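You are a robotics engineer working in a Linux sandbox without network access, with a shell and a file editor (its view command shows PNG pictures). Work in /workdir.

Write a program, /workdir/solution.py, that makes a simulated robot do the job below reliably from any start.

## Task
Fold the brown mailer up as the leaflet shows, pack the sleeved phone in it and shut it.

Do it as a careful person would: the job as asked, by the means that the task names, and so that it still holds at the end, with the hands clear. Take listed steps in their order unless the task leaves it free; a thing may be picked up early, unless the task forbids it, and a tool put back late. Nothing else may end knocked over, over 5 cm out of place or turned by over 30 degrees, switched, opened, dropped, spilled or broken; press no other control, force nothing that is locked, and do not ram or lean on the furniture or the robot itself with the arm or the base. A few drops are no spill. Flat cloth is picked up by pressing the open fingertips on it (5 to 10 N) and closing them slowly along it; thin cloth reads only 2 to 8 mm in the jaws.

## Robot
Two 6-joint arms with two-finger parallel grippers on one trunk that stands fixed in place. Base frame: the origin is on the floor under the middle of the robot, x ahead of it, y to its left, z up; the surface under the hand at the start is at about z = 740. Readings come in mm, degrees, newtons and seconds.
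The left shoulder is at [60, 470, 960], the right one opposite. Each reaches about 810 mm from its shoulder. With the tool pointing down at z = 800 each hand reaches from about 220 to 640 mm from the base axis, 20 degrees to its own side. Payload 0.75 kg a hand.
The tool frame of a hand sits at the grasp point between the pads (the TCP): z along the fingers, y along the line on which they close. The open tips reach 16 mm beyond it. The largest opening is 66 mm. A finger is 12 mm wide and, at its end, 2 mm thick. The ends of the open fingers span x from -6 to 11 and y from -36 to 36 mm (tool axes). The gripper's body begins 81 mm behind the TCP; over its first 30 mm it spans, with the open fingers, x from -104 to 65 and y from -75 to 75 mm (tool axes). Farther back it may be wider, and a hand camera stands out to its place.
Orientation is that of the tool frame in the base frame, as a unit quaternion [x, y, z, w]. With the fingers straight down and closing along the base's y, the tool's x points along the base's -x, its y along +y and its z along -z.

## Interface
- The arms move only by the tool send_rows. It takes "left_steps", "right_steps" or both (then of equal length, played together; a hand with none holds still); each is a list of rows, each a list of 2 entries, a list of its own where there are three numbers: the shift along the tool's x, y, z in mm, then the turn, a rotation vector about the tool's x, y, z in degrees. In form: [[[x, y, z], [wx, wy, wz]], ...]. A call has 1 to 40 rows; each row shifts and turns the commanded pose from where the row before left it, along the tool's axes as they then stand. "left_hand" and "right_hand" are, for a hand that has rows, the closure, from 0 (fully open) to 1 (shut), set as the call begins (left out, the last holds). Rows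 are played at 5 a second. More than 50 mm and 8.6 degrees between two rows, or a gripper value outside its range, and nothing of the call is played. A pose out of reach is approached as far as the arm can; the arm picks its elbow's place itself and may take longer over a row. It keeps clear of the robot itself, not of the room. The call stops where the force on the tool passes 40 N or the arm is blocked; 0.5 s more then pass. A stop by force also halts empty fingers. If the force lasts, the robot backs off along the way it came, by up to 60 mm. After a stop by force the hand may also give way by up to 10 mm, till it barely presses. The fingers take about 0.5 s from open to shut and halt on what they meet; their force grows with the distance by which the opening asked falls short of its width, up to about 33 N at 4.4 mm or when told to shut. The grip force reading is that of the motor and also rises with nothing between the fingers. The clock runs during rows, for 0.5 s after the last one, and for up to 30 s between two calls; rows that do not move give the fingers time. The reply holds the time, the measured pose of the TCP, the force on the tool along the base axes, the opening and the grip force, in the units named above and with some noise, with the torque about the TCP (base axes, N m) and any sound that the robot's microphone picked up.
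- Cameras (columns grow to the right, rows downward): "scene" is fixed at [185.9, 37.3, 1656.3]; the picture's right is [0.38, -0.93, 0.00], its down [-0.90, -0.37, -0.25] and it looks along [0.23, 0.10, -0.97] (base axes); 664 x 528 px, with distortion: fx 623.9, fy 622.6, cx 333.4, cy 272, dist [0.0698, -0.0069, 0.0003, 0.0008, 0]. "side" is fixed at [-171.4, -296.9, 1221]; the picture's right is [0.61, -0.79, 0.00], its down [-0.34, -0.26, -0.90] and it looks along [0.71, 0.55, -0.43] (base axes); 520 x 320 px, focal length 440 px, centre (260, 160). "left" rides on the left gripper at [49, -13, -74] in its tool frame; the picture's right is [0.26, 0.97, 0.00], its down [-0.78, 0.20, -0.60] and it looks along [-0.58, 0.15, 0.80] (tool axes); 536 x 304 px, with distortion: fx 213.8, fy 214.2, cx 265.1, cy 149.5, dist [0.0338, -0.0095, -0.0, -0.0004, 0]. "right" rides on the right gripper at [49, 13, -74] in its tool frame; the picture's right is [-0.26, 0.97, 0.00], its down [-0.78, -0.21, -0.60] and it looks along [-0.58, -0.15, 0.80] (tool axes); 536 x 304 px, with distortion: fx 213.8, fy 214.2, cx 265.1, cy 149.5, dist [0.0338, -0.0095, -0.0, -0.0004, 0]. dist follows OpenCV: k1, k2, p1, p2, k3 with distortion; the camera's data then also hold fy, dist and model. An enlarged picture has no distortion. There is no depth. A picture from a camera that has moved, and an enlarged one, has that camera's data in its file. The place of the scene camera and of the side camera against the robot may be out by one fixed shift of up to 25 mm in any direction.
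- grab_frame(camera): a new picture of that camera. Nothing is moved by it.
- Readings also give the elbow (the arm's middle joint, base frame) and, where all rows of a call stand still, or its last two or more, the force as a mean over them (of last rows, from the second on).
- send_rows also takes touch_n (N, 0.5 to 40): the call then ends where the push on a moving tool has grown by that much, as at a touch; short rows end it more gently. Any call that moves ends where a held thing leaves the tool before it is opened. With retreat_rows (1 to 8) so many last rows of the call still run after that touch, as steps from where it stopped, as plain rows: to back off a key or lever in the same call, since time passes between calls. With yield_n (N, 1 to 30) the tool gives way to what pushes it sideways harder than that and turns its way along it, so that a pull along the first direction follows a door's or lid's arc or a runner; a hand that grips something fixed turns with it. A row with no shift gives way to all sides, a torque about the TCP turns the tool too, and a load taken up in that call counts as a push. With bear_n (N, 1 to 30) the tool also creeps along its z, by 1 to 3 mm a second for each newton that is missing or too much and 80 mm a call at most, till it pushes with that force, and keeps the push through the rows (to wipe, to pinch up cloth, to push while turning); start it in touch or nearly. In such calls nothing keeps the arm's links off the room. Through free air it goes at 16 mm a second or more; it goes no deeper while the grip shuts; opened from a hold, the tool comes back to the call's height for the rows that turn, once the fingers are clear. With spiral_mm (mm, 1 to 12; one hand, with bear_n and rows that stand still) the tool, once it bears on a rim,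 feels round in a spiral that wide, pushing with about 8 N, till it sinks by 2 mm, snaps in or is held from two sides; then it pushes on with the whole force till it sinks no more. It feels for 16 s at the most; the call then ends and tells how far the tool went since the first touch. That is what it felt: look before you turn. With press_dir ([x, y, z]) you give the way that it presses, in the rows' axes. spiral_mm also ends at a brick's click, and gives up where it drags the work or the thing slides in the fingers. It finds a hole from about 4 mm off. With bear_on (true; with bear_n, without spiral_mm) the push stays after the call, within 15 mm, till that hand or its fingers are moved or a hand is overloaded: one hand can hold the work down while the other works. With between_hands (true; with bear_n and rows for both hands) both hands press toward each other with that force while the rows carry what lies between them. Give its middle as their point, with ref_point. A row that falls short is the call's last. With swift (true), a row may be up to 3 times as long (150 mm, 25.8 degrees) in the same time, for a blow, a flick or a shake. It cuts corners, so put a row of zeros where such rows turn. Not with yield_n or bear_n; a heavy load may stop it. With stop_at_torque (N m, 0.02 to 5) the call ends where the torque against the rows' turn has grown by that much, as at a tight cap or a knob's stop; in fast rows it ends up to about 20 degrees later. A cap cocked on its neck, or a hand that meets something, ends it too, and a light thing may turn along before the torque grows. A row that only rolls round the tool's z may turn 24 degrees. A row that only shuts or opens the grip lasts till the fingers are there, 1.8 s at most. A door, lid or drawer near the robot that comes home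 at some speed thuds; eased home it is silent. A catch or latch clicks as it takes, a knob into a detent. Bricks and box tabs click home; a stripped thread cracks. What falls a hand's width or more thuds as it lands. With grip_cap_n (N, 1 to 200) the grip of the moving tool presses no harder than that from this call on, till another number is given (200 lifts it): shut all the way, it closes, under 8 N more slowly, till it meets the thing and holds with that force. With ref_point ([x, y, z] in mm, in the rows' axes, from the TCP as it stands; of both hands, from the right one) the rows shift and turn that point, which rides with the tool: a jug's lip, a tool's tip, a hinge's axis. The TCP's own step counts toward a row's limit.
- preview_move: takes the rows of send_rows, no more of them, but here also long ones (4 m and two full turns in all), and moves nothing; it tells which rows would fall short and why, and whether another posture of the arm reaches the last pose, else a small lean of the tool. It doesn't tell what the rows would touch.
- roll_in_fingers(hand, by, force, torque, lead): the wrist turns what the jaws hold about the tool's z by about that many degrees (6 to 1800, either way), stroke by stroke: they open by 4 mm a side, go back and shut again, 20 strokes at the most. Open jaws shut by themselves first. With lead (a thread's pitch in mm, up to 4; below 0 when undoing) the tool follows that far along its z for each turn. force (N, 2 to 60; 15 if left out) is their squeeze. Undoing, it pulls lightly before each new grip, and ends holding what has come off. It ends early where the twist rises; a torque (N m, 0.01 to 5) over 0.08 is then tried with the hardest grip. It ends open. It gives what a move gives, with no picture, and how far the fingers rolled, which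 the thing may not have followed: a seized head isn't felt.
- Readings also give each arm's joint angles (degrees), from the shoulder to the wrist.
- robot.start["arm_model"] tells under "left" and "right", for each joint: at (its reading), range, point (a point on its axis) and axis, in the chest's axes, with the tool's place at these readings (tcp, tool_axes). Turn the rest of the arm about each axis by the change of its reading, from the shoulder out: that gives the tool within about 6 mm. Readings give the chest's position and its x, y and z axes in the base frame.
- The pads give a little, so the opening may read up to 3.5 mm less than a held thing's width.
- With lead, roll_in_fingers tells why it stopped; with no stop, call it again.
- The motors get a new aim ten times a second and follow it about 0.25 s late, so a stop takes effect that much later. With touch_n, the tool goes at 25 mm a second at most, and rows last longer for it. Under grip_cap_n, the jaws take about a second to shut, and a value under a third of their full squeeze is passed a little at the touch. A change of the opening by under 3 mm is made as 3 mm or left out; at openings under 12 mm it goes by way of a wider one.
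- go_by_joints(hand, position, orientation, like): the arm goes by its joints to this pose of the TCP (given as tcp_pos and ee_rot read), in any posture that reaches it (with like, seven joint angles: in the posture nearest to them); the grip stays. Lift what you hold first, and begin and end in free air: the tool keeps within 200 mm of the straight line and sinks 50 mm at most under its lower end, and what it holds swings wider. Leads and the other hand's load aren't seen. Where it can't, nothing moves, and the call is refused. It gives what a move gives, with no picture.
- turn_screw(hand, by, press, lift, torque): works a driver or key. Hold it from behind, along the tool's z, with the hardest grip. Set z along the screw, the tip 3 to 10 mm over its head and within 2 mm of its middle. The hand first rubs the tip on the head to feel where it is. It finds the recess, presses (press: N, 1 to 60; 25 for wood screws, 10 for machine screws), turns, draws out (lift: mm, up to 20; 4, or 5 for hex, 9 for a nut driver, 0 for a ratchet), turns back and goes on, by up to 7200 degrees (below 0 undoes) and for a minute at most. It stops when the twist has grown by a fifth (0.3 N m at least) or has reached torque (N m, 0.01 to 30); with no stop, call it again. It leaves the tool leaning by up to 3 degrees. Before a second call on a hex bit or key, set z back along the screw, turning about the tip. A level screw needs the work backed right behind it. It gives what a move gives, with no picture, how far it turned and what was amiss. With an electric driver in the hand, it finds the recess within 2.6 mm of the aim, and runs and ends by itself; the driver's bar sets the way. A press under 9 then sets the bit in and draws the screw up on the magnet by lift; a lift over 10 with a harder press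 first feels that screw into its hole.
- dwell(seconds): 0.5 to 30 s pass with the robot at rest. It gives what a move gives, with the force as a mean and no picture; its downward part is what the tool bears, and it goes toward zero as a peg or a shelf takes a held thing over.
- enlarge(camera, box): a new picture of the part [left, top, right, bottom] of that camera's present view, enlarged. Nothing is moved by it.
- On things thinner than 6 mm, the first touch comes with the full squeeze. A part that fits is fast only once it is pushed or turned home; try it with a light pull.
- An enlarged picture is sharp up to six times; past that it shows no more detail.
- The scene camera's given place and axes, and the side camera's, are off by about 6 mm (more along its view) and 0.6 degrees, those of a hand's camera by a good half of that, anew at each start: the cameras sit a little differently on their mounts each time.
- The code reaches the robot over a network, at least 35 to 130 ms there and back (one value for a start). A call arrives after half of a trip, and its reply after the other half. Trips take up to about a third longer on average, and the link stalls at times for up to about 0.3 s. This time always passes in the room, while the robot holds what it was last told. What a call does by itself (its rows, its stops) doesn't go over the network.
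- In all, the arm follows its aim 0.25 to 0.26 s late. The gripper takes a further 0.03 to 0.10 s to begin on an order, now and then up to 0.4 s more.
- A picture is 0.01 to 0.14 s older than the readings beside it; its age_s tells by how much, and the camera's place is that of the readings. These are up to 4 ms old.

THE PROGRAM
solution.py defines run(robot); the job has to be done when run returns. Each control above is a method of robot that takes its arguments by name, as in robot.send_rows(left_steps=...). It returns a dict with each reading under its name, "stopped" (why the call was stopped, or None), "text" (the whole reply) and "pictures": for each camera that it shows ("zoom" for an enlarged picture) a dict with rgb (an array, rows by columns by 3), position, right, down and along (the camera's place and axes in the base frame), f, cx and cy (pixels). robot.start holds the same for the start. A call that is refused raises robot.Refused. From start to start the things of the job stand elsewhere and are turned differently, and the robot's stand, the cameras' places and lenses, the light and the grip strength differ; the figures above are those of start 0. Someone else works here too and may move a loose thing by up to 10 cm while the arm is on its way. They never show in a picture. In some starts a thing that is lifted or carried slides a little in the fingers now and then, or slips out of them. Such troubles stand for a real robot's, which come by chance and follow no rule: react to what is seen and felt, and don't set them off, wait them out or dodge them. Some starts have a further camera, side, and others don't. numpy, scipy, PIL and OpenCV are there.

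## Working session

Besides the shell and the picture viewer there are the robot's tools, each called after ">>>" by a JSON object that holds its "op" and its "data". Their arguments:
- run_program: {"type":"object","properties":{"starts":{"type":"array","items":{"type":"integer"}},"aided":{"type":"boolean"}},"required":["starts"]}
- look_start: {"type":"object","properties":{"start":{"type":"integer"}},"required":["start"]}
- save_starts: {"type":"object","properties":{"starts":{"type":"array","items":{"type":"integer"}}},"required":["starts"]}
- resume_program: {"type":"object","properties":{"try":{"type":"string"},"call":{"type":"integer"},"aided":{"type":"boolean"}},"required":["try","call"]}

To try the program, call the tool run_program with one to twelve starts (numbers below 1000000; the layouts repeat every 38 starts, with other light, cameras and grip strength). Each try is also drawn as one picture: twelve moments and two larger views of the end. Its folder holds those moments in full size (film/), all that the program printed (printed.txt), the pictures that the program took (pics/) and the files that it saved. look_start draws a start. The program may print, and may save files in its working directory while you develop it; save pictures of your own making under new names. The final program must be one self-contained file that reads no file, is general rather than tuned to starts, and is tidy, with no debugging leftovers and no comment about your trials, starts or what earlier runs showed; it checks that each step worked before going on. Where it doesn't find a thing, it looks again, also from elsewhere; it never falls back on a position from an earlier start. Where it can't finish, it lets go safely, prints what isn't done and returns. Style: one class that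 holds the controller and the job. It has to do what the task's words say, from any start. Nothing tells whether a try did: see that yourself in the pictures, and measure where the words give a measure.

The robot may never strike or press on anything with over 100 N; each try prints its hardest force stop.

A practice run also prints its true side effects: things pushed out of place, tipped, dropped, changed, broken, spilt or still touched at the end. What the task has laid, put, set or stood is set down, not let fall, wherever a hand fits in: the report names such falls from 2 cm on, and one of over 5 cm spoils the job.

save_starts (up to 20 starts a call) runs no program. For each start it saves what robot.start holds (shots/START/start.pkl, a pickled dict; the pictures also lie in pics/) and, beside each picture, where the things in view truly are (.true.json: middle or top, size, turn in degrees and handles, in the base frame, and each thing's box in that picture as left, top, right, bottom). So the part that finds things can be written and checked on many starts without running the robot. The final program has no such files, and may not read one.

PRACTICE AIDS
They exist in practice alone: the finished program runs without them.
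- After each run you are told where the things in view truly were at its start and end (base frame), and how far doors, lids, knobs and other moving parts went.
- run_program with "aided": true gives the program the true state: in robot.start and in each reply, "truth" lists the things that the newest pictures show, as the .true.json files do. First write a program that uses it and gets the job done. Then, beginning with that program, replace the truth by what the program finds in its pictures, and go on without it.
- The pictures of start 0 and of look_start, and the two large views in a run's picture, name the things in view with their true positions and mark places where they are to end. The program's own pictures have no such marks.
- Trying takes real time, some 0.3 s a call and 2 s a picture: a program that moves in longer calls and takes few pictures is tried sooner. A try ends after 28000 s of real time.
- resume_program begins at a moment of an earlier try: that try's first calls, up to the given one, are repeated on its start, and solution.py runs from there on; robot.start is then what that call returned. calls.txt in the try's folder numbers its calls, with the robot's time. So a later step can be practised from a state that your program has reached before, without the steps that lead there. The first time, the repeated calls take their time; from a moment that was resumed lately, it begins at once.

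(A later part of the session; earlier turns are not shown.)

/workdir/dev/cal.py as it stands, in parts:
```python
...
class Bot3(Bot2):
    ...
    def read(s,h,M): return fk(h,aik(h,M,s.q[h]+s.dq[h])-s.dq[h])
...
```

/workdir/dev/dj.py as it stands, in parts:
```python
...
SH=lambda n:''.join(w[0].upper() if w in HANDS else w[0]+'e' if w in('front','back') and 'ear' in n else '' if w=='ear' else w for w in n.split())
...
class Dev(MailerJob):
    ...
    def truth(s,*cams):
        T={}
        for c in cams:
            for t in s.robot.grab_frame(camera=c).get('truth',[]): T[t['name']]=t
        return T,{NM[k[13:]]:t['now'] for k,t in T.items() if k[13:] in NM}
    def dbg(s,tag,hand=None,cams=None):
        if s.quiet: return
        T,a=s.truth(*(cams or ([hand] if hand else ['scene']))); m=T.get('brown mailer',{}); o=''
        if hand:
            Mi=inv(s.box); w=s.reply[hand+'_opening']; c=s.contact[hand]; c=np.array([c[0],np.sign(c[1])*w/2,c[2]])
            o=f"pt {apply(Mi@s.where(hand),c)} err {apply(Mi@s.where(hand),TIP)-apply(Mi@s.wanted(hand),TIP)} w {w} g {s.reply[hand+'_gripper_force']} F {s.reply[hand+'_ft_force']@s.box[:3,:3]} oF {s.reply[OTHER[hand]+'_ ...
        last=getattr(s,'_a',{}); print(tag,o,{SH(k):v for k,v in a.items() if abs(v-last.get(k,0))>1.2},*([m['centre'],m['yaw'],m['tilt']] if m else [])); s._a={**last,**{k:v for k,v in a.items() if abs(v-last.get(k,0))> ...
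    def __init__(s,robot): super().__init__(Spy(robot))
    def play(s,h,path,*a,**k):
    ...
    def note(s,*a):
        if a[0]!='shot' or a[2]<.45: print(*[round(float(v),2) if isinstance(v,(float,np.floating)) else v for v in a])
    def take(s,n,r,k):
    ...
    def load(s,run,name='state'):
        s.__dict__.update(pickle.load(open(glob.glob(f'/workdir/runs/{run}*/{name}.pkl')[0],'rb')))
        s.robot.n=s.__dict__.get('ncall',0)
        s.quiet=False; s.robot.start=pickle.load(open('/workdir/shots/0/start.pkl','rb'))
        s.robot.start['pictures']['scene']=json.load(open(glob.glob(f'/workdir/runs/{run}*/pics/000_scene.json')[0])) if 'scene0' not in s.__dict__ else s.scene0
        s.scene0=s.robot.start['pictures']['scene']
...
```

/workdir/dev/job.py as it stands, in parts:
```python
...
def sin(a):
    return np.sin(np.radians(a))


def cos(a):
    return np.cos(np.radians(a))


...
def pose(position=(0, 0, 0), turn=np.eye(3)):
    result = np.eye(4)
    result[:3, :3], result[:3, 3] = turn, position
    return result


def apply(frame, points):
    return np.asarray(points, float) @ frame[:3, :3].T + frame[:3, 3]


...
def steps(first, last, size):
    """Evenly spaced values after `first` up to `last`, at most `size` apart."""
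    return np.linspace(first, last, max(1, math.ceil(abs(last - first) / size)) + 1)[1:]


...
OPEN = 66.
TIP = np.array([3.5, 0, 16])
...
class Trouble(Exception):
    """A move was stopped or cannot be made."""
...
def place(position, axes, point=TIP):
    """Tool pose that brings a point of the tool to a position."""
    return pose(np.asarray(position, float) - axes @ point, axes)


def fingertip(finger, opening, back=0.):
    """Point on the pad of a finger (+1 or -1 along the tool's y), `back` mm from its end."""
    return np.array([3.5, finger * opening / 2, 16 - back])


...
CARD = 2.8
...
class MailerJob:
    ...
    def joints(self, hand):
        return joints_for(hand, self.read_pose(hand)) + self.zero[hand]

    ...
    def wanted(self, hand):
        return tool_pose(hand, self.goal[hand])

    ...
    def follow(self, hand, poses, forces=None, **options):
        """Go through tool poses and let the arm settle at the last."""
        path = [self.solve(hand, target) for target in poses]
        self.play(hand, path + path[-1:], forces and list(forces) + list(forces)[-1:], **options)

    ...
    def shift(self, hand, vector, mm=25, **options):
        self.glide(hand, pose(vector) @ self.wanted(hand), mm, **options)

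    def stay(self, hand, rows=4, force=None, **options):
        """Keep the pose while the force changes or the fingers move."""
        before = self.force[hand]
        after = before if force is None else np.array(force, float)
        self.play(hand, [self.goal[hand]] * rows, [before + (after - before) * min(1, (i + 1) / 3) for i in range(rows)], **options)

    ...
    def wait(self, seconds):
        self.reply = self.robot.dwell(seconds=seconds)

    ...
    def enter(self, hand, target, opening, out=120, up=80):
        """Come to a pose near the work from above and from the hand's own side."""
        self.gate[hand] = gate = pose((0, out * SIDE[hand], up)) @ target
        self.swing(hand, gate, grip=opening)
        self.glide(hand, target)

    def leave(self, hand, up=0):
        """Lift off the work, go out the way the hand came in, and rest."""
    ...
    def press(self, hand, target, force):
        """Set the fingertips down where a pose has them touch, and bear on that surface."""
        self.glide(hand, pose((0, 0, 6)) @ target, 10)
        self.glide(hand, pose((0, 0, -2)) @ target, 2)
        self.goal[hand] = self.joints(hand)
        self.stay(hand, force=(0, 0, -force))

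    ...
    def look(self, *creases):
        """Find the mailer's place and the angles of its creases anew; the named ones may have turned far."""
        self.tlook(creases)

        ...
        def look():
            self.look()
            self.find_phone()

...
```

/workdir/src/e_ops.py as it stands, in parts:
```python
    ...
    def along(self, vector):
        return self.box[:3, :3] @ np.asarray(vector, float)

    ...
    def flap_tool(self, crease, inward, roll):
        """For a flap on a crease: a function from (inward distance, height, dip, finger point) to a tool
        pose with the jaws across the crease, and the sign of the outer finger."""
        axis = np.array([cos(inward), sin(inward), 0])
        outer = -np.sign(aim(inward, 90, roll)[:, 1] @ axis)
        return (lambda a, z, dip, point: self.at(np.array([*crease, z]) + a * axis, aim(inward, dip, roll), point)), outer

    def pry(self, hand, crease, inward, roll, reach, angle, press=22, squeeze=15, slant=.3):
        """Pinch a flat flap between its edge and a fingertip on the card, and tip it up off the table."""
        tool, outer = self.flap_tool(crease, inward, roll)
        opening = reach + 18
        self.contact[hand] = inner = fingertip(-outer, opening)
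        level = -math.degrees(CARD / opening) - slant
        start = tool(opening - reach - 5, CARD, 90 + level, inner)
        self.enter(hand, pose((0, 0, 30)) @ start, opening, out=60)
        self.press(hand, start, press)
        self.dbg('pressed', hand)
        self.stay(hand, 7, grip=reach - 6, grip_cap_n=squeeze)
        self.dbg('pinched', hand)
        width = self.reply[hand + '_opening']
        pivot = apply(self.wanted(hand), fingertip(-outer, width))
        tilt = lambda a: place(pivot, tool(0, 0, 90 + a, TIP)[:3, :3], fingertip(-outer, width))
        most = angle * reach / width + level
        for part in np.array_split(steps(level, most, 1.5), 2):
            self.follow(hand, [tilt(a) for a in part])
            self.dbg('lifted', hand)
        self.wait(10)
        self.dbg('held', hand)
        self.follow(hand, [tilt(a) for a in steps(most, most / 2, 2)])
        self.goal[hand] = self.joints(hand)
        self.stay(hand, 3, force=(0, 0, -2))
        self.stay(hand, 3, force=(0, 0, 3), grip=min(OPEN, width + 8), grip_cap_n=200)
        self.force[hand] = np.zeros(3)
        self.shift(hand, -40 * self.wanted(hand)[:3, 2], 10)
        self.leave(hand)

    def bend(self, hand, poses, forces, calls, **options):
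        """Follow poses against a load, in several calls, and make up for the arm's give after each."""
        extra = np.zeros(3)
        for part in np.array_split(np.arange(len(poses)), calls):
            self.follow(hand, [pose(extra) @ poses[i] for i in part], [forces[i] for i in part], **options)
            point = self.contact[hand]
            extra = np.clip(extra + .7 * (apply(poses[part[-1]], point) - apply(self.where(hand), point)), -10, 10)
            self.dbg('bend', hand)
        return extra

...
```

View /workdir/view/v.png

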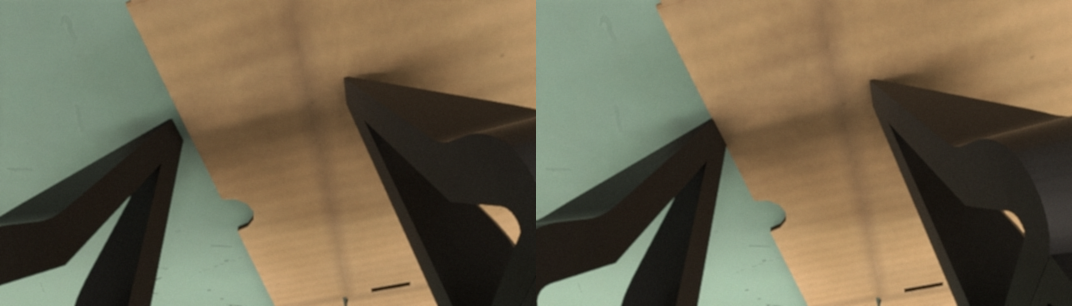

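>>> {"op": "resume_program", "data": {"try": "055_start40", "call": 130, "aided": true}}

```text
start 40: the program crashed; ended at 337 s after 90 calls; force stops 1, the hardest at 40 N; side effects: rb tray was pushed out of place; picture: runs/058_start40/film.png
truly, at the start (base frame, mm): brown mailer middle [366.0, 69.0, 741.0], turned -28.0 degrees; sleeved phone middle [344.0, -152.0, 756.0], turned -124.0 degrees; brown mailer inside top [367.0, 72.0, 743.0], turned -28.0 degrees; blue parts tray middle [344.0, -152.0, 745.0], turned -124.0 degrees; brown mailer right front ear middle [430.0, -51.0, 741.0], turned to -0.0 degrees (shut 90.0, open 0.0); brown mailer front wall middle [330.0, 1.0, 741.0], turned to 0.0 degrees (shut 90.0, open 0.0); brown mailer right outer wall middle [468.0, 14.0, 741.0], turned to 0.0 degrees (shut 90.0, open 0.0); brown mailer right wall top middle [491.0, 2.0, 741.0], turned to 0.0 degrees (shut 90.0, open 0.0); brown mailer right inner wall middle [513.0, -10.0, 741.0], turned to 0.0 degrees (shut 90.0, open 0.0); brown mailer left lid wing middle [351.0, 250.0, 741.0], turned to 0.0 degrees (shut 90.0, open 0.0); brown mailer left back ear middle [301.0, 188.0, 741.0], turned to 0.0 degrees (shut 90.0, open 0.0); brown mailer lid middle [436.0, 203.0, 741.0], turned to -0.0 degrees (shut 90.0, open 0.0); brown mailer back wall middle [401.0, 136.0, 741.0], turned to -0.0 degrees (shut 90.0, open 0.0); brown mailer tuck flap middle [470.0, 265.0, 741.0], turned to -0.0 degrees (shut 90.0, open 0.0); brown mailer left outer wall middle [263.0, 123.0, 741.0], turned to 0.0 degrees (shut 90.0, open 0.0); brown mailer left wall top middle [240.0, 135.0, 741.0], turned to 0.0 degrees (shut 90.0, open 0.0)
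truly, at the end (base frame, mm): brown mailer middle [355.0, 19.0, 742.0], turned -6.0 degrees; sleeved phone middle [359.0, -333.0, 756.0], turned -125.0 degrees; brown mailer inside top [356.0, 23.0, 743.0], turned -6.0 degrees; brown mailer front wall middle [347.0, -57.0, 742.0], turned to 0.5 degrees (shut 90.0, open 0.0); brown mailer left front ear middle [235.0, -44.0, 742.0], turned to 1.3 degrees (shut 90.0, open 0.0); brown mailer left outer wall middle [240.0, 31.0, 742.0], turned to 0.5 degrees (shut 90.0, open 0.0); brown mailer left wall top middle [214.0, 33.0, 742.0], turned to -0.1 degrees (shut 90.0, open 0.0); brown mailer left inner wall middle [189.0, 36.0, 742.0], turned to -0.0 degrees (shut 90.0, open 0.0); brown mailer right front ear middle [460.0, -68.0, 742.0], turned to 0.5 degrees (shut 90.0, open 0.0); brown mailer back wall middle [363.0, 95.0, 742.0], turned to -0.0 degrees (shut 90.0, open 0.0); brown mailer left back ear middle [251.0, 105.0, 742.0], turned to 0.7 degrees (shut 90.0, open 0.0); brown mailer right outer wall middle [471.0, 6.0, 742.0], turned to 0.3 degrees (shut 90.0, open 0.0); brown mailer right wall top middle [497.0, 4.0, 742.0], turned to -0.1 degrees (shut 90.0, open 0.0); brown mailer right back ear middle [476.0, 82.0, 742.0], turned to 0.6 degrees (shut 90.0, open 0.0); brown mailer right inner wall middle [522.0, 1.0, 742.0], turned to -0.1 degrees (shut 90.0, open 0.0); brown mailer lid middle [371.0, 169.0, 741.0], turned to -0.0 degrees (shut 90.0, open 0.0)
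truly, parts that move: brown mailer right front ear turns from 90 (shut) to 0 (open) degrees: -0 at the start, -0 to 0.6 on the way, 0.5 at the end; brown mailer front wall turns from 90 (shut) to 0 (open) degrees: 0 at the start, -0.3 to 12.6 on the way, 0.5 at the end; brown mailer right outer wall turns from 90 (shut) to 0 (open) degrees: 0 at the start, 0 to 0.9 on the way, 0.3 at the end; brown mailer right wall top turns from 90 (shut) to 0 (open) degrees: 0 at the start, -0.1 to 0 on the way, -0.1 at the end; brown mailer right inner wall turns from 90 (shut) to 0 (open) degrees: 0 at the start, -0.1 to 0 on the way, -0.1 at the end; brown mailer left lid wing turns from 90 (shut) to 0 (open) degrees: 0 at the start, 0 to 0.1 on the way, 0.1 at the end; brown mailer left back ear turns from 90 (shut) to 0 (open) degrees: 0 at the start, 0 to 0.7 on the way, 0.7 at the end; brown mailer lid turns from 90 (shut) to 0 (open) degrees: -0 at the start, -0.2 to -0 on the way, -0 at the end
0.3 22 15 0: [w 61.7 g 0.0 in -43.7 dz 3.0] [w 54.8 g 12.9 in -47.9 dz 2.6] [w 54.5 g 12.0 in -47.6 dz -6.6] 12.2 12.3
0.3 22 15 0: [w 61.7 g 0.1 in -43.9 dz 3.0] [w 54.5 g 12.6 in -47.9 dz 2.7] [w 54.1 g 11.9 in -47.7 dz -6.2] 11.7 11.8
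-0.3 22 15 0: [w 62.0 g 0.0 in -42.4 dz 2.7] [w 55.8 g 13.3 in -45.4 dz 2.6] [w 54.8 g 12.6 in -45.9 dz -6.6] 12.1 12.2
0.3 22 15 7: [w 62.0 g 0.0 in -45.6 dz 3.0] [w 52.8 g 14.3 in -49.9 dz 2.5] [w 52.1 g 12.6 in -49.5 dz -6.6] 12.1 12.1
-0.3 22 15 7: [w 63.4 g 0.1 in -42.3 dz 2.6] [w 55.8 g 13.3 in -44.9 dz 2.6] [w 55.1 g 12.3 in -44.8 dz -6.3] 12.1 12.2
0 22 20 7: [w 62.7 g 0.0 in -42.0 dz 2.9] [w 55.4 g 21.9 in -46.3 dz 2.6] [w 52.1 g 22.7 in -47.6 dz -6.0] 12.6 12.6
STOP stopped in row 2 (right hand): the force on the tool passed its limit 
Traceback (most recent call last):
  File "solution.py", line 26, in run
    j.trial('right',(-45,-54),90,90,45,*a,12)
    ~~~~~~~^^^^^^^^^^^^^^^^^^^^^^^^^^^^^^^^^^
  File "solution.py", line 14, in trial
    s.stay(hand,7,force=push*way-(0,0,press),grip=reach-6,grip_cap_n=squeeze); o+=rec()
    ~~~~~~^^^^^^^^^^^^^^^^^^^^^^^^^^^^^^^^^^^^^^^^^^^^^^^^^^^^^^^^^^^^^^^^^^^
  File "/workdir/dev/job.py", line 603, in stay
    self.play(hand, [self.goal[hand]] * rows, [before + (after - before) * min(1, (i + 1) / 3) for i in range(rows)], **options)
    ~~~~~~~~~^^^^^^^^^^^^^^^^^^^^^^^^^^^^^^^^^^^^^^^^^^^^^^^^^^^^^^^^^^^^^^^^^^^^^^^^^^^^^^^^^^^^^^^^^^^^^^^^^^^^^^^^^^^^^^^^^^^
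  File "/workdir/dev/dj.py", line 45, in play
    super().play(h,path,*a,**k)
    ~~~~~~~~~~~~^^^^^^^^^^^^^^^
  File "/workdir/dev/job.py", line 586, in play
    self.send({hand: self.commands(hand, path, forces)}, **options)
    ~~~~~~~~~^^^^^^^^^^^^^^^^^^^^^^^^^^^^^^^^^^^^^^^^^^^^^^^^^^^^^^
  File "/workdir/dev/job.py", line 579, in send
    raise Trouble(cause)
job.Trouble: stopped in row 2 (right hand): the force on the tool passed its limit at 40 N (the readings are from after the stop); the commanded pose is now the measured one
```

```bash
cd /workdir; python3 - <<'E'
p='/workdir/src/e_ops.py'; s=open(p).read()
a=s.index('    def pry('); b=s.index('    def bend(')
s=s[:a]+'''    def pry(self, hand, crease, inward, roll, reach, angle, press=20, push=5):
        """Pinch a flat flap between its edge and a fingertip on the card, and tip it up off the table.
        The jaws are shut a little further as the hand tilts, so that the edge stays held by friction."""
        tool, outer = self.flap_tool(crease, inward, roll)
        opening = min(OPEN, reach + 21)
        self.contact[hand] = inner = fingertip(-outer, opening)
        level = -math.degrees(CARD / opening)
        start = tool(opening - reach - 5, CARD, 90 + level, inner)
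        self.enter(hand, pose((0, 0, 30)) @ start, opening, out=60)
        self.press(hand, start, press - 3)
        self.dbg('pressed', hand)
        self.stay(hand, 7, grip=reach - 6, grip_cap_n=12)
        self.dbg('pinched', hand)
        width = self.reply[hand + '_opening']
        if width < reach + 2:
            raise Trouble('the fingers missed the edge of the flap')
        pivot = apply(self.wanted(hand), fingertip(-outer, width))
        tilt = lambda a: place(pivot, tool(0, 0, 90 + a, TIP)[:3, :3], fingertip(-outer, width))
        most = angle * reach / width + level
        self.force[hand] = self.along((push * cos(inward), push * sin(inward), -press))
        for number, part in enumerate(np.array_split(steps(level, most, 1), 3), 1):
            self.follow(hand, [tilt(a) for a in part], grip=width - .8 - 3.1 * number, grip_cap_n=200)
            self.dbg('lifted', hand)
        self.wait(10)
        self.dbg('held', hand)
        self.follow(hand, [tilt(a) for a in steps(most, most / 2, 2)])
        self.goal[hand] = self.joints(hand)
        self.stay(hand, 3, force=(0, 0, -2))
        self.stay(hand, 3, force=(0, 0, 3), grip=min(OPEN, width + 4))
        self.force[hand] = np.zeros(3)
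        self.shift(hand, -40 * self.wanted(hand)[:3, 2], 10)
        self.leave(hand)

'''+s[b:]
open(p,'w').write(s)
p='/workdir/dev/dj.py'; s=open(p).read()
s=s.replace("""        if s.quiet: return
        T,a=s.truth(*(cams or ([hand] if hand else ['scene']))); m""","""        if s.quiet is True: return
        T,a=({},{}) if s.quiet==2 else s.truth(*(cams or ([hand] if hand else ['scene']))); m""")
s=s.replace("""print(tag,o,{SH(k)""","""(print if s.quiet!=2 else s.trace)(tag,o,{SH(k)""")
s=s.replace("""    def __init__(s,robot): super()""","""    def trace(s,*a): print(s.robot.n,*a,file=open('trace.txt','a'))
    def __init__(s,robot): super()""")
s=s.replace("""        if a[0]!='shot' or a[2]<.45: print(""","""        if a[0]=='STEP': s.trace(*a)
        if a[0]!='shot' or a[2]<.45: print(""")
open(p,'w').write(s)
E
cat > solution.py <<'E'
import sys; sys.path.insert(0,'/workdir/dev')
from dj import *
def run(robot):
    j=Dev(robot); j.load('055','prepare')
    j.pry('right', (-45, -54), 90, 90, 45, 36); j.look()
    j.pry('left', (0, 203.5), -90, -90, 39, 37); j.look()
E
```

```text
(no output)
```

>>> {"op": "resume_program", "data": {"try": "055_start40", "call": 130, "aided": true}}

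```text
start 40: the program ran to its end; ended at 294 s after 52 calls; force stops 0; side effects: rb tray was pushed out of place; picture: runs/059_start40/film.png
truly, at the start (base frame, mm): brown mailer middle [366.0, 69.0, 741.0], turned -28.0 degrees; sleeved phone middle [344.0, -152.0, 756.0], turned -124.0 degrees; brown mailer inside top [367.0, 72.0, 743.0], turned -28.0 degrees; blue parts tray middle [344.0, -152.0, 745.0], turned -124.0 degrees; brown mailer right front ear middle [430.0, -51.0, 741.0], turned to -0.0 degrees (shut 90.0, open 0.0); brown mailer front wall middle [330.0, 1.0, 741.0], turned to 0.0 degrees (shut 90.0, open 0.0); brown mailer right outer wall middle [468.0, 14.0, 741.0], turned to 0.0 degrees (shut 90.0, open 0.0); brown mailer right wall top middle [491.0, 2.0, 741.0], turned to 0.0 degrees (shut 90.0, open 0.0); brown mailer right inner wall middle [513.0, -10.0, 741.0], turned to 0.0 degrees (shut 90.0, open 0.0); brown mailer left lid wing middle [351.0, 250.0, 741.0], turned to 0.0 degrees (shut 90.0, open 0.0); brown mailer left back ear middle [301.0, 188.0, 741.0], turned to 0.0 degrees (shut 90.0, open 0.0); brown mailer lid middle [436.0, 203.0, 741.0], turned to -0.0 degrees (shut 90.0, open 0.0); brown mailer back wall middle [401.0, 136.0, 741.0], turned to -0.0 degrees (shut 90.0, open 0.0); brown mailer tuck flap middle [470.0, 265.0, 741.0], turned to -0.0 degrees (shut 90.0, open 0.0); brown mailer left outer wall middle [263.0, 123.0, 741.0], turned to 0.0 degrees (shut 90.0, open 0.0); brown mailer left wall top middle [240.0, 135.0, 741.0], turned to 0.0 degrees (shut 90.0, open 0.0)
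truly, at the end (base frame, mm): brown mailer middle [362.0, 24.0, 742.0], turned -5.0 degrees; sleeved phone middle [359.0, -333.0, 756.0], turned -125.0 degrees; brown mailer inside top [362.0, 28.0, 743.0], turned -5.0 degrees; blue parts tray middle [360.0, -332.0, 745.0], turned -125.0 degrees; brown mailer left lid wing middle [277.0, 186.0, 742.0], turned to 0.2 degrees (shut 90.0, open 0.0); brown mailer tuck flap middle [381.0, 245.0, 747.0], turned to 17.7 degrees (shut 90.0, open 0.0); brown mailer lid middle [374.0, 175.0, 742.0], turned to 0.0 degrees (shut 90.0, open 0.0); brown mailer left back ear middle [255.0, 109.0, 742.0], turned to 0.1 degrees (shut 90.0, open 0.0); brown mailer back wall middle [368.0, 101.0, 742.0], turned to -0.1 degrees (shut 90.0, open 0.0); brown mailer left front ear middle [243.0, -41.0, 742.0], turned to 0.1 degrees (shut 90.0, open 0.0); brown mailer right lid wing middle [472.0, 169.0, 742.0], turned to 0.2 degrees (shut 90.0, open 0.0); brown mailer left wall top middle [220.0, 36.0, 742.0], turned to 0.0 degrees (shut 90.0, open 0.0); brown mailer left inner wall middle [195.0, 39.0, 742.0], turned to -0.0 degrees (shut 90.0, open 0.0); brown mailer left outer wall middle [246.0, 34.0, 742.0], turned to 0.3 degrees (shut 90.0, open 0.0); brown mailer front wall middle [355.0, -51.0, 742.0], turned to 0.3 degrees (shut 90.0, open 0.0); brown mailer right back ear middle [481.0, 90.0, 742.0], turned to 0.4 degrees (shut 90.0, open 0.0)
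truly, parts that move: brown mailer right front ear turns from 90 (shut) to 0 (open) degrees: -0 at the start, -0 to 0.1 on the way, 0.1 at the end; brown mailer front wall turns from 90 (shut) to 0 (open) degrees: 0 at the start, -0.3 to 11.9 on the way, 0.3 at the end; brown mailer right outer wall turns from 90 (shut) to 0 (open) degrees: 0 at the start, 0 to 0.3 on the way, 0.1 at the end; brown mailer right wall top turns from 90 (shut) to 0 (open) degrees: 0 at the start, 0 to 0 on the way, -0 at the end; brown mailer right inner wall turns from 90 (shut) to 0 (open) degrees: 0 at the start, 0 to 0 on the way, -0 at the end; brown mailer left lid wing turns from 90 (shut) to 0 (open) degrees: 0 at the start, 0 to 0.2 on the way, 0.2 at the end; brown mailer left back ear turns from 90 (shut) to 0 (open) degrees: 0 at the start, 0 to 0.1 on the way, 0.1 at the end; brown mailer lid turns from 90 (shut) to 0 (open) degrees: -0 at the start, -0.1 to -0 on the way, 0 at the end
pressed pt [-47.3 -38.6   2.2] err [ 0.2 -0.1 -0.1] w 65.7 g 0.0 F [ 6.   8.1 22.1] oF [-0.9  0.3  0.5] {} [362.0, 24.0, 741.0] -4.0 0
pinched pt [-47.9 -41.2   2. ] err [-0.5  0.  -0.2] w 60.1 g 10.6 F [ 3.9  4.8 20.3] oF [-1.2  0.1  0.5] {} [361.0, 22.0, 741.0] -4.0 0
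lifted pt [-47.7 -40.9   2.1] err [-0.2  0.5 -0.2] w 59.7 g 7.8 F [-2.1 -8.4 19.6] oF [-0.9  0.3  1.2] {'front': 11.9} [361.0, 22.0, 741.0] -4.0 0
lifted pt [-48.  -43.3   2.6] err [-0.5  2.  -0.9] w 51.5 g 0.0 F [-1.4 -9.2 19.4] oF [-1.2  0.4 -0.7] {'front': 0.1} [362.0, 23.0, 741.0] -4.0 0
lifted pt [-48.  -43.    2.7] err [-0.5  2.3 -1.7] w 50.8 g 0.0 F [ -2.8 -11.5  21. ] oF [-1.3  0.   0.4] {} [362.0, 23.0, 741.0] -4.0 0
held pt [-48.  -42.7   2.7] err [-0.5  2.7 -1.8] w 50.5 g 0.1 F [ 0.1 -6.1 20.8] oF [-0.4  0.7  0.3] {} [362.0, 24.0, 741.0] -4.0 0
LOOK [361.1  29.3] -4.3 {}
pressed pt [  0.5 187.    3.1] err [-0.   0.1 -0.3] w 59.4 g 0.1 F [ 6.8 -3.9 24. ] oF [-1.8 -1.   0.5] {} [362.0, 28.0, 742.0] -5.0 0
pinched pt [ -0.  190.7   3.1] err [-0.4  1.  -0.3] w 53.8 g 10.9 F [ 5.5 -1.8 21.6] oF [-1.3 -0.1  0.1] {} [362.0, 32.0, 741.0] -5.0 0
lifted pt [ -0.1 190.2   3.3] err [-0.6  0.3 -0.1] w 53.5 g 7.7 F [-5.3  7.6 19.3] oF [-2.2 -0.8  1.5] {'tuck': 12.4} [362.0, 32.0, 742.0] -5.0 0
lifted pt [  0.4 193.2   3.5] err [-0.1  1.4 -0.3] w 49.5 g 7.4 F [-7.6 11.6 22.8] oF [-1.2 -0.7  0.6] {'tuck': 24.0} [362.0, 32.0, 742.0] -5.0 0
lifted pt [  0.2 192.9   3.8] err [-0.4  0.6 -0.7] w 48.2 g 9.5 F [-4.8  9.9 21.4] oF [-0.2 -1.2  0.1] {'tuck': 35.2} [362.0, 31.0, 742.0] -5.0 0
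held pt [  0.2 192.6   3.8] err [-0.3  0.4 -0.7] w 48.2 g 10.0 F [-4.6 10.3 22.8] oF [-1.4 -0.   0.4] {} [362.0, 31.0, 742.0] -5.0 0
LOOK [360.7  25.6] -4.2 {'tuck': 17.7}
```

```bash
cd /workdir; python3 - <<'E'
p='/workdir/src/e_ops.py'; s=open(p).read()
s=s.replace("""        self.stay(hand, 7, grip=reach - 6, grip_cap_n=12)
""","""        self.stay(hand, 7, force=self.along((push * cos(inward), push * sin(inward), -press)), grip=reach - 6, grip_cap_n=squeeze)
""").replace("""        self.force[hand] = self.along((push * cos(inward), push * sin(inward), -press))
        for number, part in enumerate(np.array_split(steps(level, most, 1), 3), 1):
            self.follow(hand, [tilt(a) for a in part], grip=width - .8 - 3.1 * number, grip_cap_n=200)
""","""        for part in np.array_split(steps(level, most, 1), 3):
            self.follow(hand, [tilt(a) for a in part])
""").replace("press=20, push=5):","press=20, push=5, squeeze=20):").replace("grip=min(OPEN, width + 4))","grip=min(OPEN, width + 4), grip_cap_n=200)")
s=s.replace("""tip it up off the table.
        The jaws are shut a little further as the hand tilts, so that the edge stays held by friction.""","tip it up off the table.")
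open(p,'w').write(s)
E
```

```text
(no output)
```

>>> {"op": "resume_program", "data": {"try": "055_start40", "call": 130, "aided": true}}

```text
start 40: the program ran to its end; ended at 286 s after 52 calls; force stops 0; side effects: rb tray was pushed out of place; picture: runs/060_start40/film.png
truly, at the start (base frame, mm): brown mailer middle [366.0, 69.0, 741.0], turned -28.0 degrees; sleeved phone middle [344.0, -152.0, 756.0], turned -124.0 degrees; brown mailer inside top [367.0, 72.0, 743.0], turned -28.0 degrees; blue parts tray middle [344.0, -152.0, 745.0], turned -124.0 degrees; brown mailer right front ear middle [430.0, -51.0, 741.0], turned to -0.0 degrees (shut 90.0, open 0.0); brown mailer front wall middle [330.0, 1.0, 741.0], turned to 0.0 degrees (shut 90.0, open 0.0); brown mailer right outer wall middle [468.0, 14.0, 741.0], turned to 0.0 degrees (shut 90.0, open 0.0); brown mailer right wall top middle [491.0, 2.0, 741.0], turned to 0.0 degrees (shut 90.0, open 0.0); brown mailer right inner wall middle [513.0, -10.0, 741.0], turned to 0.0 degrees (shut 90.0, open 0.0); brown mailer left lid wing middle [351.0, 250.0, 741.0], turned to 0.0 degrees (shut 90.0, open 0.0); brown mailer left back ear middle [301.0, 188.0, 741.0], turned to 0.0 degrees (shut 90.0, open 0.0); brown mailer lid middle [436.0, 203.0, 741.0], turned to -0.0 degrees (shut 90.0, open 0.0); brown mailer back wall middle [401.0, 136.0, 741.0], turned to -0.0 degrees (shut 90.0, open 0.0); brown mailer tuck flap middle [470.0, 265.0, 741.0], turned to -0.0 degrees (shut 90.0, open 0.0); brown mailer left outer wall middle [263.0, 123.0, 741.0], turned to 0.0 degrees (shut 90.0, open 0.0); brown mailer left wall top middle [240.0, 135.0, 741.0], turned to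 0.0 degrees (shut 90.0, open 0.0)
truly, at the end (base frame, mm): brown mailer middle [362.0, 20.0, 742.0], turned -6.0 degrees; sleeved phone middle [359.0, -333.0, 756.0], turned -125.0 degrees; brown mailer inside top [363.0, 24.0, 743.0], turned -6.0 degrees; blue parts tray middle [360.0, -332.0, 745.0], turned -125.0 degrees; brown mailer left lid wing middle [280.0, 182.0, 742.0], turned to 0.4 degrees (shut 90.0, open 0.0); brown mailer tuck flap middle [384.0, 241.0, 746.0], turned to 13.0 degrees (shut 90.0, open 0.0); brown mailer lid middle [377.0, 171.0, 742.0], turned to -0.1 degrees (shut 90.0, open 0.0); brown mailer left back ear middle [257.0, 106.0, 742.0], turned to 0.5 degrees (shut 90.0, open 0.0); brown mailer back wall middle [370.0, 96.0, 742.0], turned to -0.1 degrees (shut 90.0, open 0.0); brown mailer left front ear middle [242.0, -44.0, 743.0], turned to 0.0 degrees (shut 90.0, open 0.0); brown mailer left wall top middle [221.0, 34.0, 742.0], turned to 0.0 degrees (shut 90.0, open 0.0); brown mailer left inner wall middle [196.0, 36.0, 742.0], turned to -0.0 degrees (shut 90.0, open 0.0); brown mailer right lid wing middle [475.0, 163.0, 742.0], turned to 0.6 degrees (shut 90.0, open 0.0); brown mailer front wall middle [355.0, -56.0, 743.0], turned to 5.1 degrees (shut 90.0, open 0.0); brown mailer left outer wall middle [247.0, 31.0, 742.0], turned to 0.3 degrees (shut 90.0, open 0.0); brown mailer right back ear middle [482.0, 84.0, 742.0], turned to 0.3 degrees (shut 90.0, open 0.0)
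truly, parts that move: brown mailer right front ear turns from 90 (shut) to 0 (open) degrees: -0 at the start, -0 to 0.3 on the way, 0.3 at the end; brown mailer front wall turns from 90 (shut) to 0 (open) degrees: 0 at the start, -0.3 to 21.8 on the way, 5.1 at the end; brown mailer right outer wall turns from 90 (shut) to 0 (open) degrees: 0 at the start, 0 to 0.3 on the way, 0.2 at the end; brown mailer right wall top turns from 90 (shut) to 0 (open) degrees: 0 at the start, 0 to 0 on the way, -0 at the end; brown mailer right inner wall turns from 90 (shut) to 0 (open) degrees: 0 at the start, 0 to 0 on the way, -0 at the end; brown mailer left lid wing turns from 90 (shut) to 0 (open) degrees: 0 at the start, 0 to 0.4 on the way, 0.4 at the end; brown mailer left back ear turns from 90 (shut) to 0 (open) degrees: 0 at the start, 0 to 0.6 on the way, 0.5 at the end; brown mailer lid turns from 90 (shut) to 0 (open) degrees: -0 at the start, -0.1 to -0 on the way, -0.1 at the end
pressed pt [-47.1 -38.8   2. ] err [ 0.2 -0.2 -0.2] w 66.0 g 0.1 F [ 5.   6.7 22.8] oF [-0.9  0.3  0.5] {} [362.0, 24.0, 741.0] -4.0 0
pinched pt [-47.6 -43.    2. ] err [-0.3 -0.1 -0.1] w 57.4 g 22.1 F [ 1.2 -4.3 24.5] oF [-0.5  0.1  0. ] {} [362.0, 23.0, 741.0] -4.0 0
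lifted pt [-48.  -49.4   2.3] err [-0.6 -1.2 -0.5] w 46.9 g 16.9 F [ -3.8 -10.7  21.1] oF [-0.9  0.5  0.3] {'front': 11.3} [362.0, 26.0, 741.0] -5.0 0
lifted pt [-47.7 -48.6   2.7] err [-0.3 -0.3 -1. ] w 46.2 g 15.8 F [ -3.7 -16.6  22.1] oF [-0.7 -0.8 -0.1] {'front': 21.8} [362.0, 27.0, 741.0] -5.0 0
lifted pt [-47.8 -50.6   2.5] err [-0.5  1.4 -4.2] w 37.0 g 0.0 F [-1.9 -9.2 19.6] oF [-0.8  1.5  1. ] {'front': 4.6} [363.0, 30.0, 742.0] -5.0 0
held pt [-47.6 -49.9   2.7] err [-0.2  2.2 -4. ] w 37.0 g 0.1 F [ 0.9 -4.6 18.6] oF [0.1 0.4 0.4] {} [363.0, 30.0, 742.0] -5.0 0
LOOK [362.8  38. ] -4.6 {'front': 5.0}
pressed pt [ -0.  186.6   3.5] err [-0.3  0.2 -0.1] w 59.4 g 0.1 F [ 5.  -2.9 24. ] oF [-0.6 -0.5  0.3] {} [364.0, 37.0, 742.0] -5.0 0
pinched pt [  0.2 192.4   3. ] err [-0.2  1.8 -0.3] w 50.8 g 22.2 F [ 3.7  6.5 23.3] oF [-0.3  0.2 -0.2] {} [364.0, 39.0, 742.0] -5.0 0
lifted pt [  0.1 199.8   3.4] err [-0.4  4.  -0.5] w 40.3 g 15.2 F [-6.1 10.9 21. ] oF [-1.4 -0.5  1.2] {'tuck': 11.8} [364.0, 37.0, 742.0] -5.0 0
lifted pt [  0.5 199.2   3.5] err [ 0.   3.3 -1.4] w 39.9 g 14.1 F [-5.2 11.3 21.8] oF [-1.1  0.3  0.3] {'tuck': 21.8} [364.0, 36.0, 742.0] -5.0 0
lifted pt [  0.5 199.8   3.8] err [ 0.1  3.7 -2.2] w 38.6 g 10.7 F [-5.3 12.3 22.2] oF [ 0.6 -0.2  0. ] {'tuck': 30.5} [364.0, 36.0, 742.0] -5.0 0
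held pt [  0.8 198.7   3.7] err [ 0.3  2.5 -2.3] w 38.3 g 11.3 F [-4.2 10.4 21.3] oF [-0.5 -0.3 -1.1] {} [364.0, 34.0, 742.0] -6.0 0
LOOK [361.2  21.2] -5.1 {'tuck': 13.0}
```

```bash
cd /workdir; wc -l src/*.py dev/dj.py; cat solution.py; cat dev/dj.py
```

```text
  265 src/a_base.py
  214 src/b_vision.py
  189 src/c_motion.py
  130 src/d_look.py
  258 src/e_ops.py
  140 src/f_lid.py
  182 src/g_job.py
    4 src/z_tail.py
   73 dev/dj.py
 1455 total
import sys; sys.path.insert(0,'/workdir/dev')
from dj import *
def run(robot):
    j=Dev(robot); j.load('055','prepare')
    j.pry('right', (-45, -54), 90, 90, 45, 36); j.look()
    j.pry('left', (0, 203.5), -90, -90, 39, 37); j.look()
"""dev wrapper round the assembled job"""
import glob,json,pickle,numpy as np
src=''.join(open(f).read() for f in sorted(glob.glob('/workdir/src/[a-y]_*.py'))); open('/workdir/dev/job.py','w').write(src)
from job import *
np.set_printoptions(precision=1,suppress=True,linewidth=220)
NM={'front wall':'front','back wall':'back','lid':'lid','tuck flap':'tuck'}
for h in HANDS: NM.update({f'{h} {a}':f'{h} {b}' for a,b in {'outer wall':'outer','wall top':'top','inner wall':'inner','front ear':'front ear','back ear':'back ear','lid wing':'wing'}.items()})
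SH=lambda n:''.join(w[0].upper() if w in HANDS else w[0]+'e' if w in('front','back') and 'ear' in n else '' if w=='ear' else w for w in n.split())
def fit_truth(T):
    A=[];B=[]
    if 'brown mailer' not in T: return None
    A.append((0,0)); B.append(T['brown mailer']['centre'][:2]); y0=T['brown mailer']['yaw']
    for k,p in (('front wall',(0,-54)),('back wall',(0,54)),('left outer wall',(-93.2,0)),('right outer wall',(93.2,0))):
        if 'brown mailer '+k in T: A.append(p); B.append(T['brown mailer '+k]['pivot'][:2])
    A=np.c_[np.array(A,float),np.zeros(len(A))]; B=np.array(B)
    x=least_squares(lambda x:np.r_[(apply(on_table(*x),A)[:,:2]-B).ravel(),x[2]-y0],[*B[0],y0]).x
    return on_table(*x)
class Spy:
    def __init__(s,r): s.r=r; s.n=0
    def __getattr__(s,n):
        f=getattr(s.r,n)
        if not callable(f) or n=='Refused': return f
        def g(**k):
            s.n+=1; r=f(**k)
            if r.get('stopped'): print('STOP',r['stopped'][:70])
            if r.get("heard"): print("HEARD",r["heard"])
            return r
        return g
class Dev(MailerJob):
    quiet=False
    def truth(s,*cams):
        T={}
        for c in cams:
            for t in s.robot.grab_frame(camera=c).get('truth',[]): T[t['name']]=t
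        return T,{NM[k[13:]]:t['now'] for k,t in T.items() if k[13:] in NM}
    def dbg(s,tag,hand=None,cams=None):
        if s.quiet is True: return
        T,a=({},{}) if s.quiet==2 else s.truth(*(cams or ([hand] if hand else ['scene']))); m=T.get('brown mailer',{}); o=''
        if hand:
            Mi=inv(s.box); w=s.reply[hand+'_opening']; c=s.contact[hand]; c=np.array([c[0],np.sign(c[1])*w/2,c[2]])
            o=f"pt {apply(Mi@s.where(hand),c)} err {apply(Mi@s.where(hand),TIP)-apply(Mi@s.wanted(hand),TIP)} w {w} g {s.reply[hand+'_gripper_force']} F {s.reply[hand+'_ft_force']@s.box[:3,:3]} oF {s.reply[OTHER[hand]+'_ft_force']@s.box[:3,:3]}"
        last=getattr(s,'_a',{}); (print if s.quiet!=2 else s.trace)(tag,o,{SH(k):v for k,v in a.items() if abs(v-last.get(k,0))>1.2},*([m['centre'],m['yaw'],m['tilt']] if m else [])); s._a={**last,**{k:v for k,v in a.items() if abs(v-last.get(k,0))>1.2}}
    def trace(s,*a): print(s.robot.n,*a,file=open('trace.txt','a'))
    def __init__(s,robot): super().__init__(Spy(robot))
    def play(s,h,path,*a,**k):
        super().play(h,path,*a,**k)
        if not isinstance(s.robot.r,type): open('log.txt','a').write(' '.join(f'{v:.3f}' for v in np.r_[SIDE[h],s.goal[h],s.heading[h],s.force[h],s.joints(h)-s.goal[h],s.reply[h+'_ft_force'],getattr(s,'bias',{h:np.zeros(6)})[h]])+'\n')
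    def note(s,*a):
        if a[0]=='STEP': s.trace(*a)
        if a[0]!='shot' or a[2]<.45: print(*[round(float(v),2) if isinstance(v,(float,np.floating)) else v for v in a])
    def take(s,n,r,k):
        v=super().take(n,r,k); s.__dict__.setdefault('T',{}).update({t['name']:t for t in r.get('truth',[])}); s.__dict__.setdefault('P',{})[n]=(r['pictures'][k],v.frame); return v
    def tlook(s,creases=()):
        s.T={}; P=s.P={}; s.view('scene')
        for h in HANDS: s.close_view(h,apply(s.box,(0,40,50)),230)
        a={NM[k[13:]]:t['now'] for k,t in s.T.items() if k[13:] in NM}; b=fit_truth(s.T); old=(s.box,dict(s.angle))
        if b is not None: s.box=s.gauge@b
        s.angle.update(a); s.nlook=getattr(s,'nlook',0)+1
        pickle.dump(dict(pics=P,old=old,creases=creases,box=s.box,angle=dict(s.angle),fresh=list(a),T=s.T),open(f'look{s.nlook:02}.pk','wb'))
        print('LOOK',s.box[:2,3],round(yaw_of(s.box),1),{SH(k):v for k,v in s.angle.items() if abs(v-old[1][k])>1})
    def adjust(s,scene):
        super().adjust(scene); b=fit_truth(getattr(s,'T',{}))
        if b is not None: s.gauge=s.box@inv(b); print('GAUGE',s.box[:2,3]-b[:2,3],round(yaw_of(s.gauge),2))
    def dump(s,name='state'):
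        pickle.dump({a:v for a,v in s.__dict__.items() if a not in('robot','reply','P')}|{'ncall':s.robot.n+1},open(name+'.pkl','wb')); s.robot.dwell(seconds=.5); print('DUMP',name,s.robot.n)
    def load(s,run,name='state'):
        s.__dict__.update(pickle.load(open(glob.glob(f'/workdir/runs/{run}*/{name}.pkl')[0],'rb')))
        s.robot.n=s.__dict__.get('ncall',0)
        s.quiet=False; s.robot.start=pickle.load(open('/workdir/shots/0/start.pkl','rb'))
        s.robot.start['pictures']['scene']=json.load(open(glob.glob(f'/workdir/runs/{run}*/pics/000_scene.json')[0])) if 'scene0' not in s.__dict__ else s.scene0
        s.scene0=s.robot.start['pictures']['scene']
    def snap(s,hand,name,box=(150,60,390,240)):
        cv2.imwrite(name+'.png',s.robot.enlarge(camera=hand,box=list(box))['pictures']['zoom']['rgb'][...,::-1])
```

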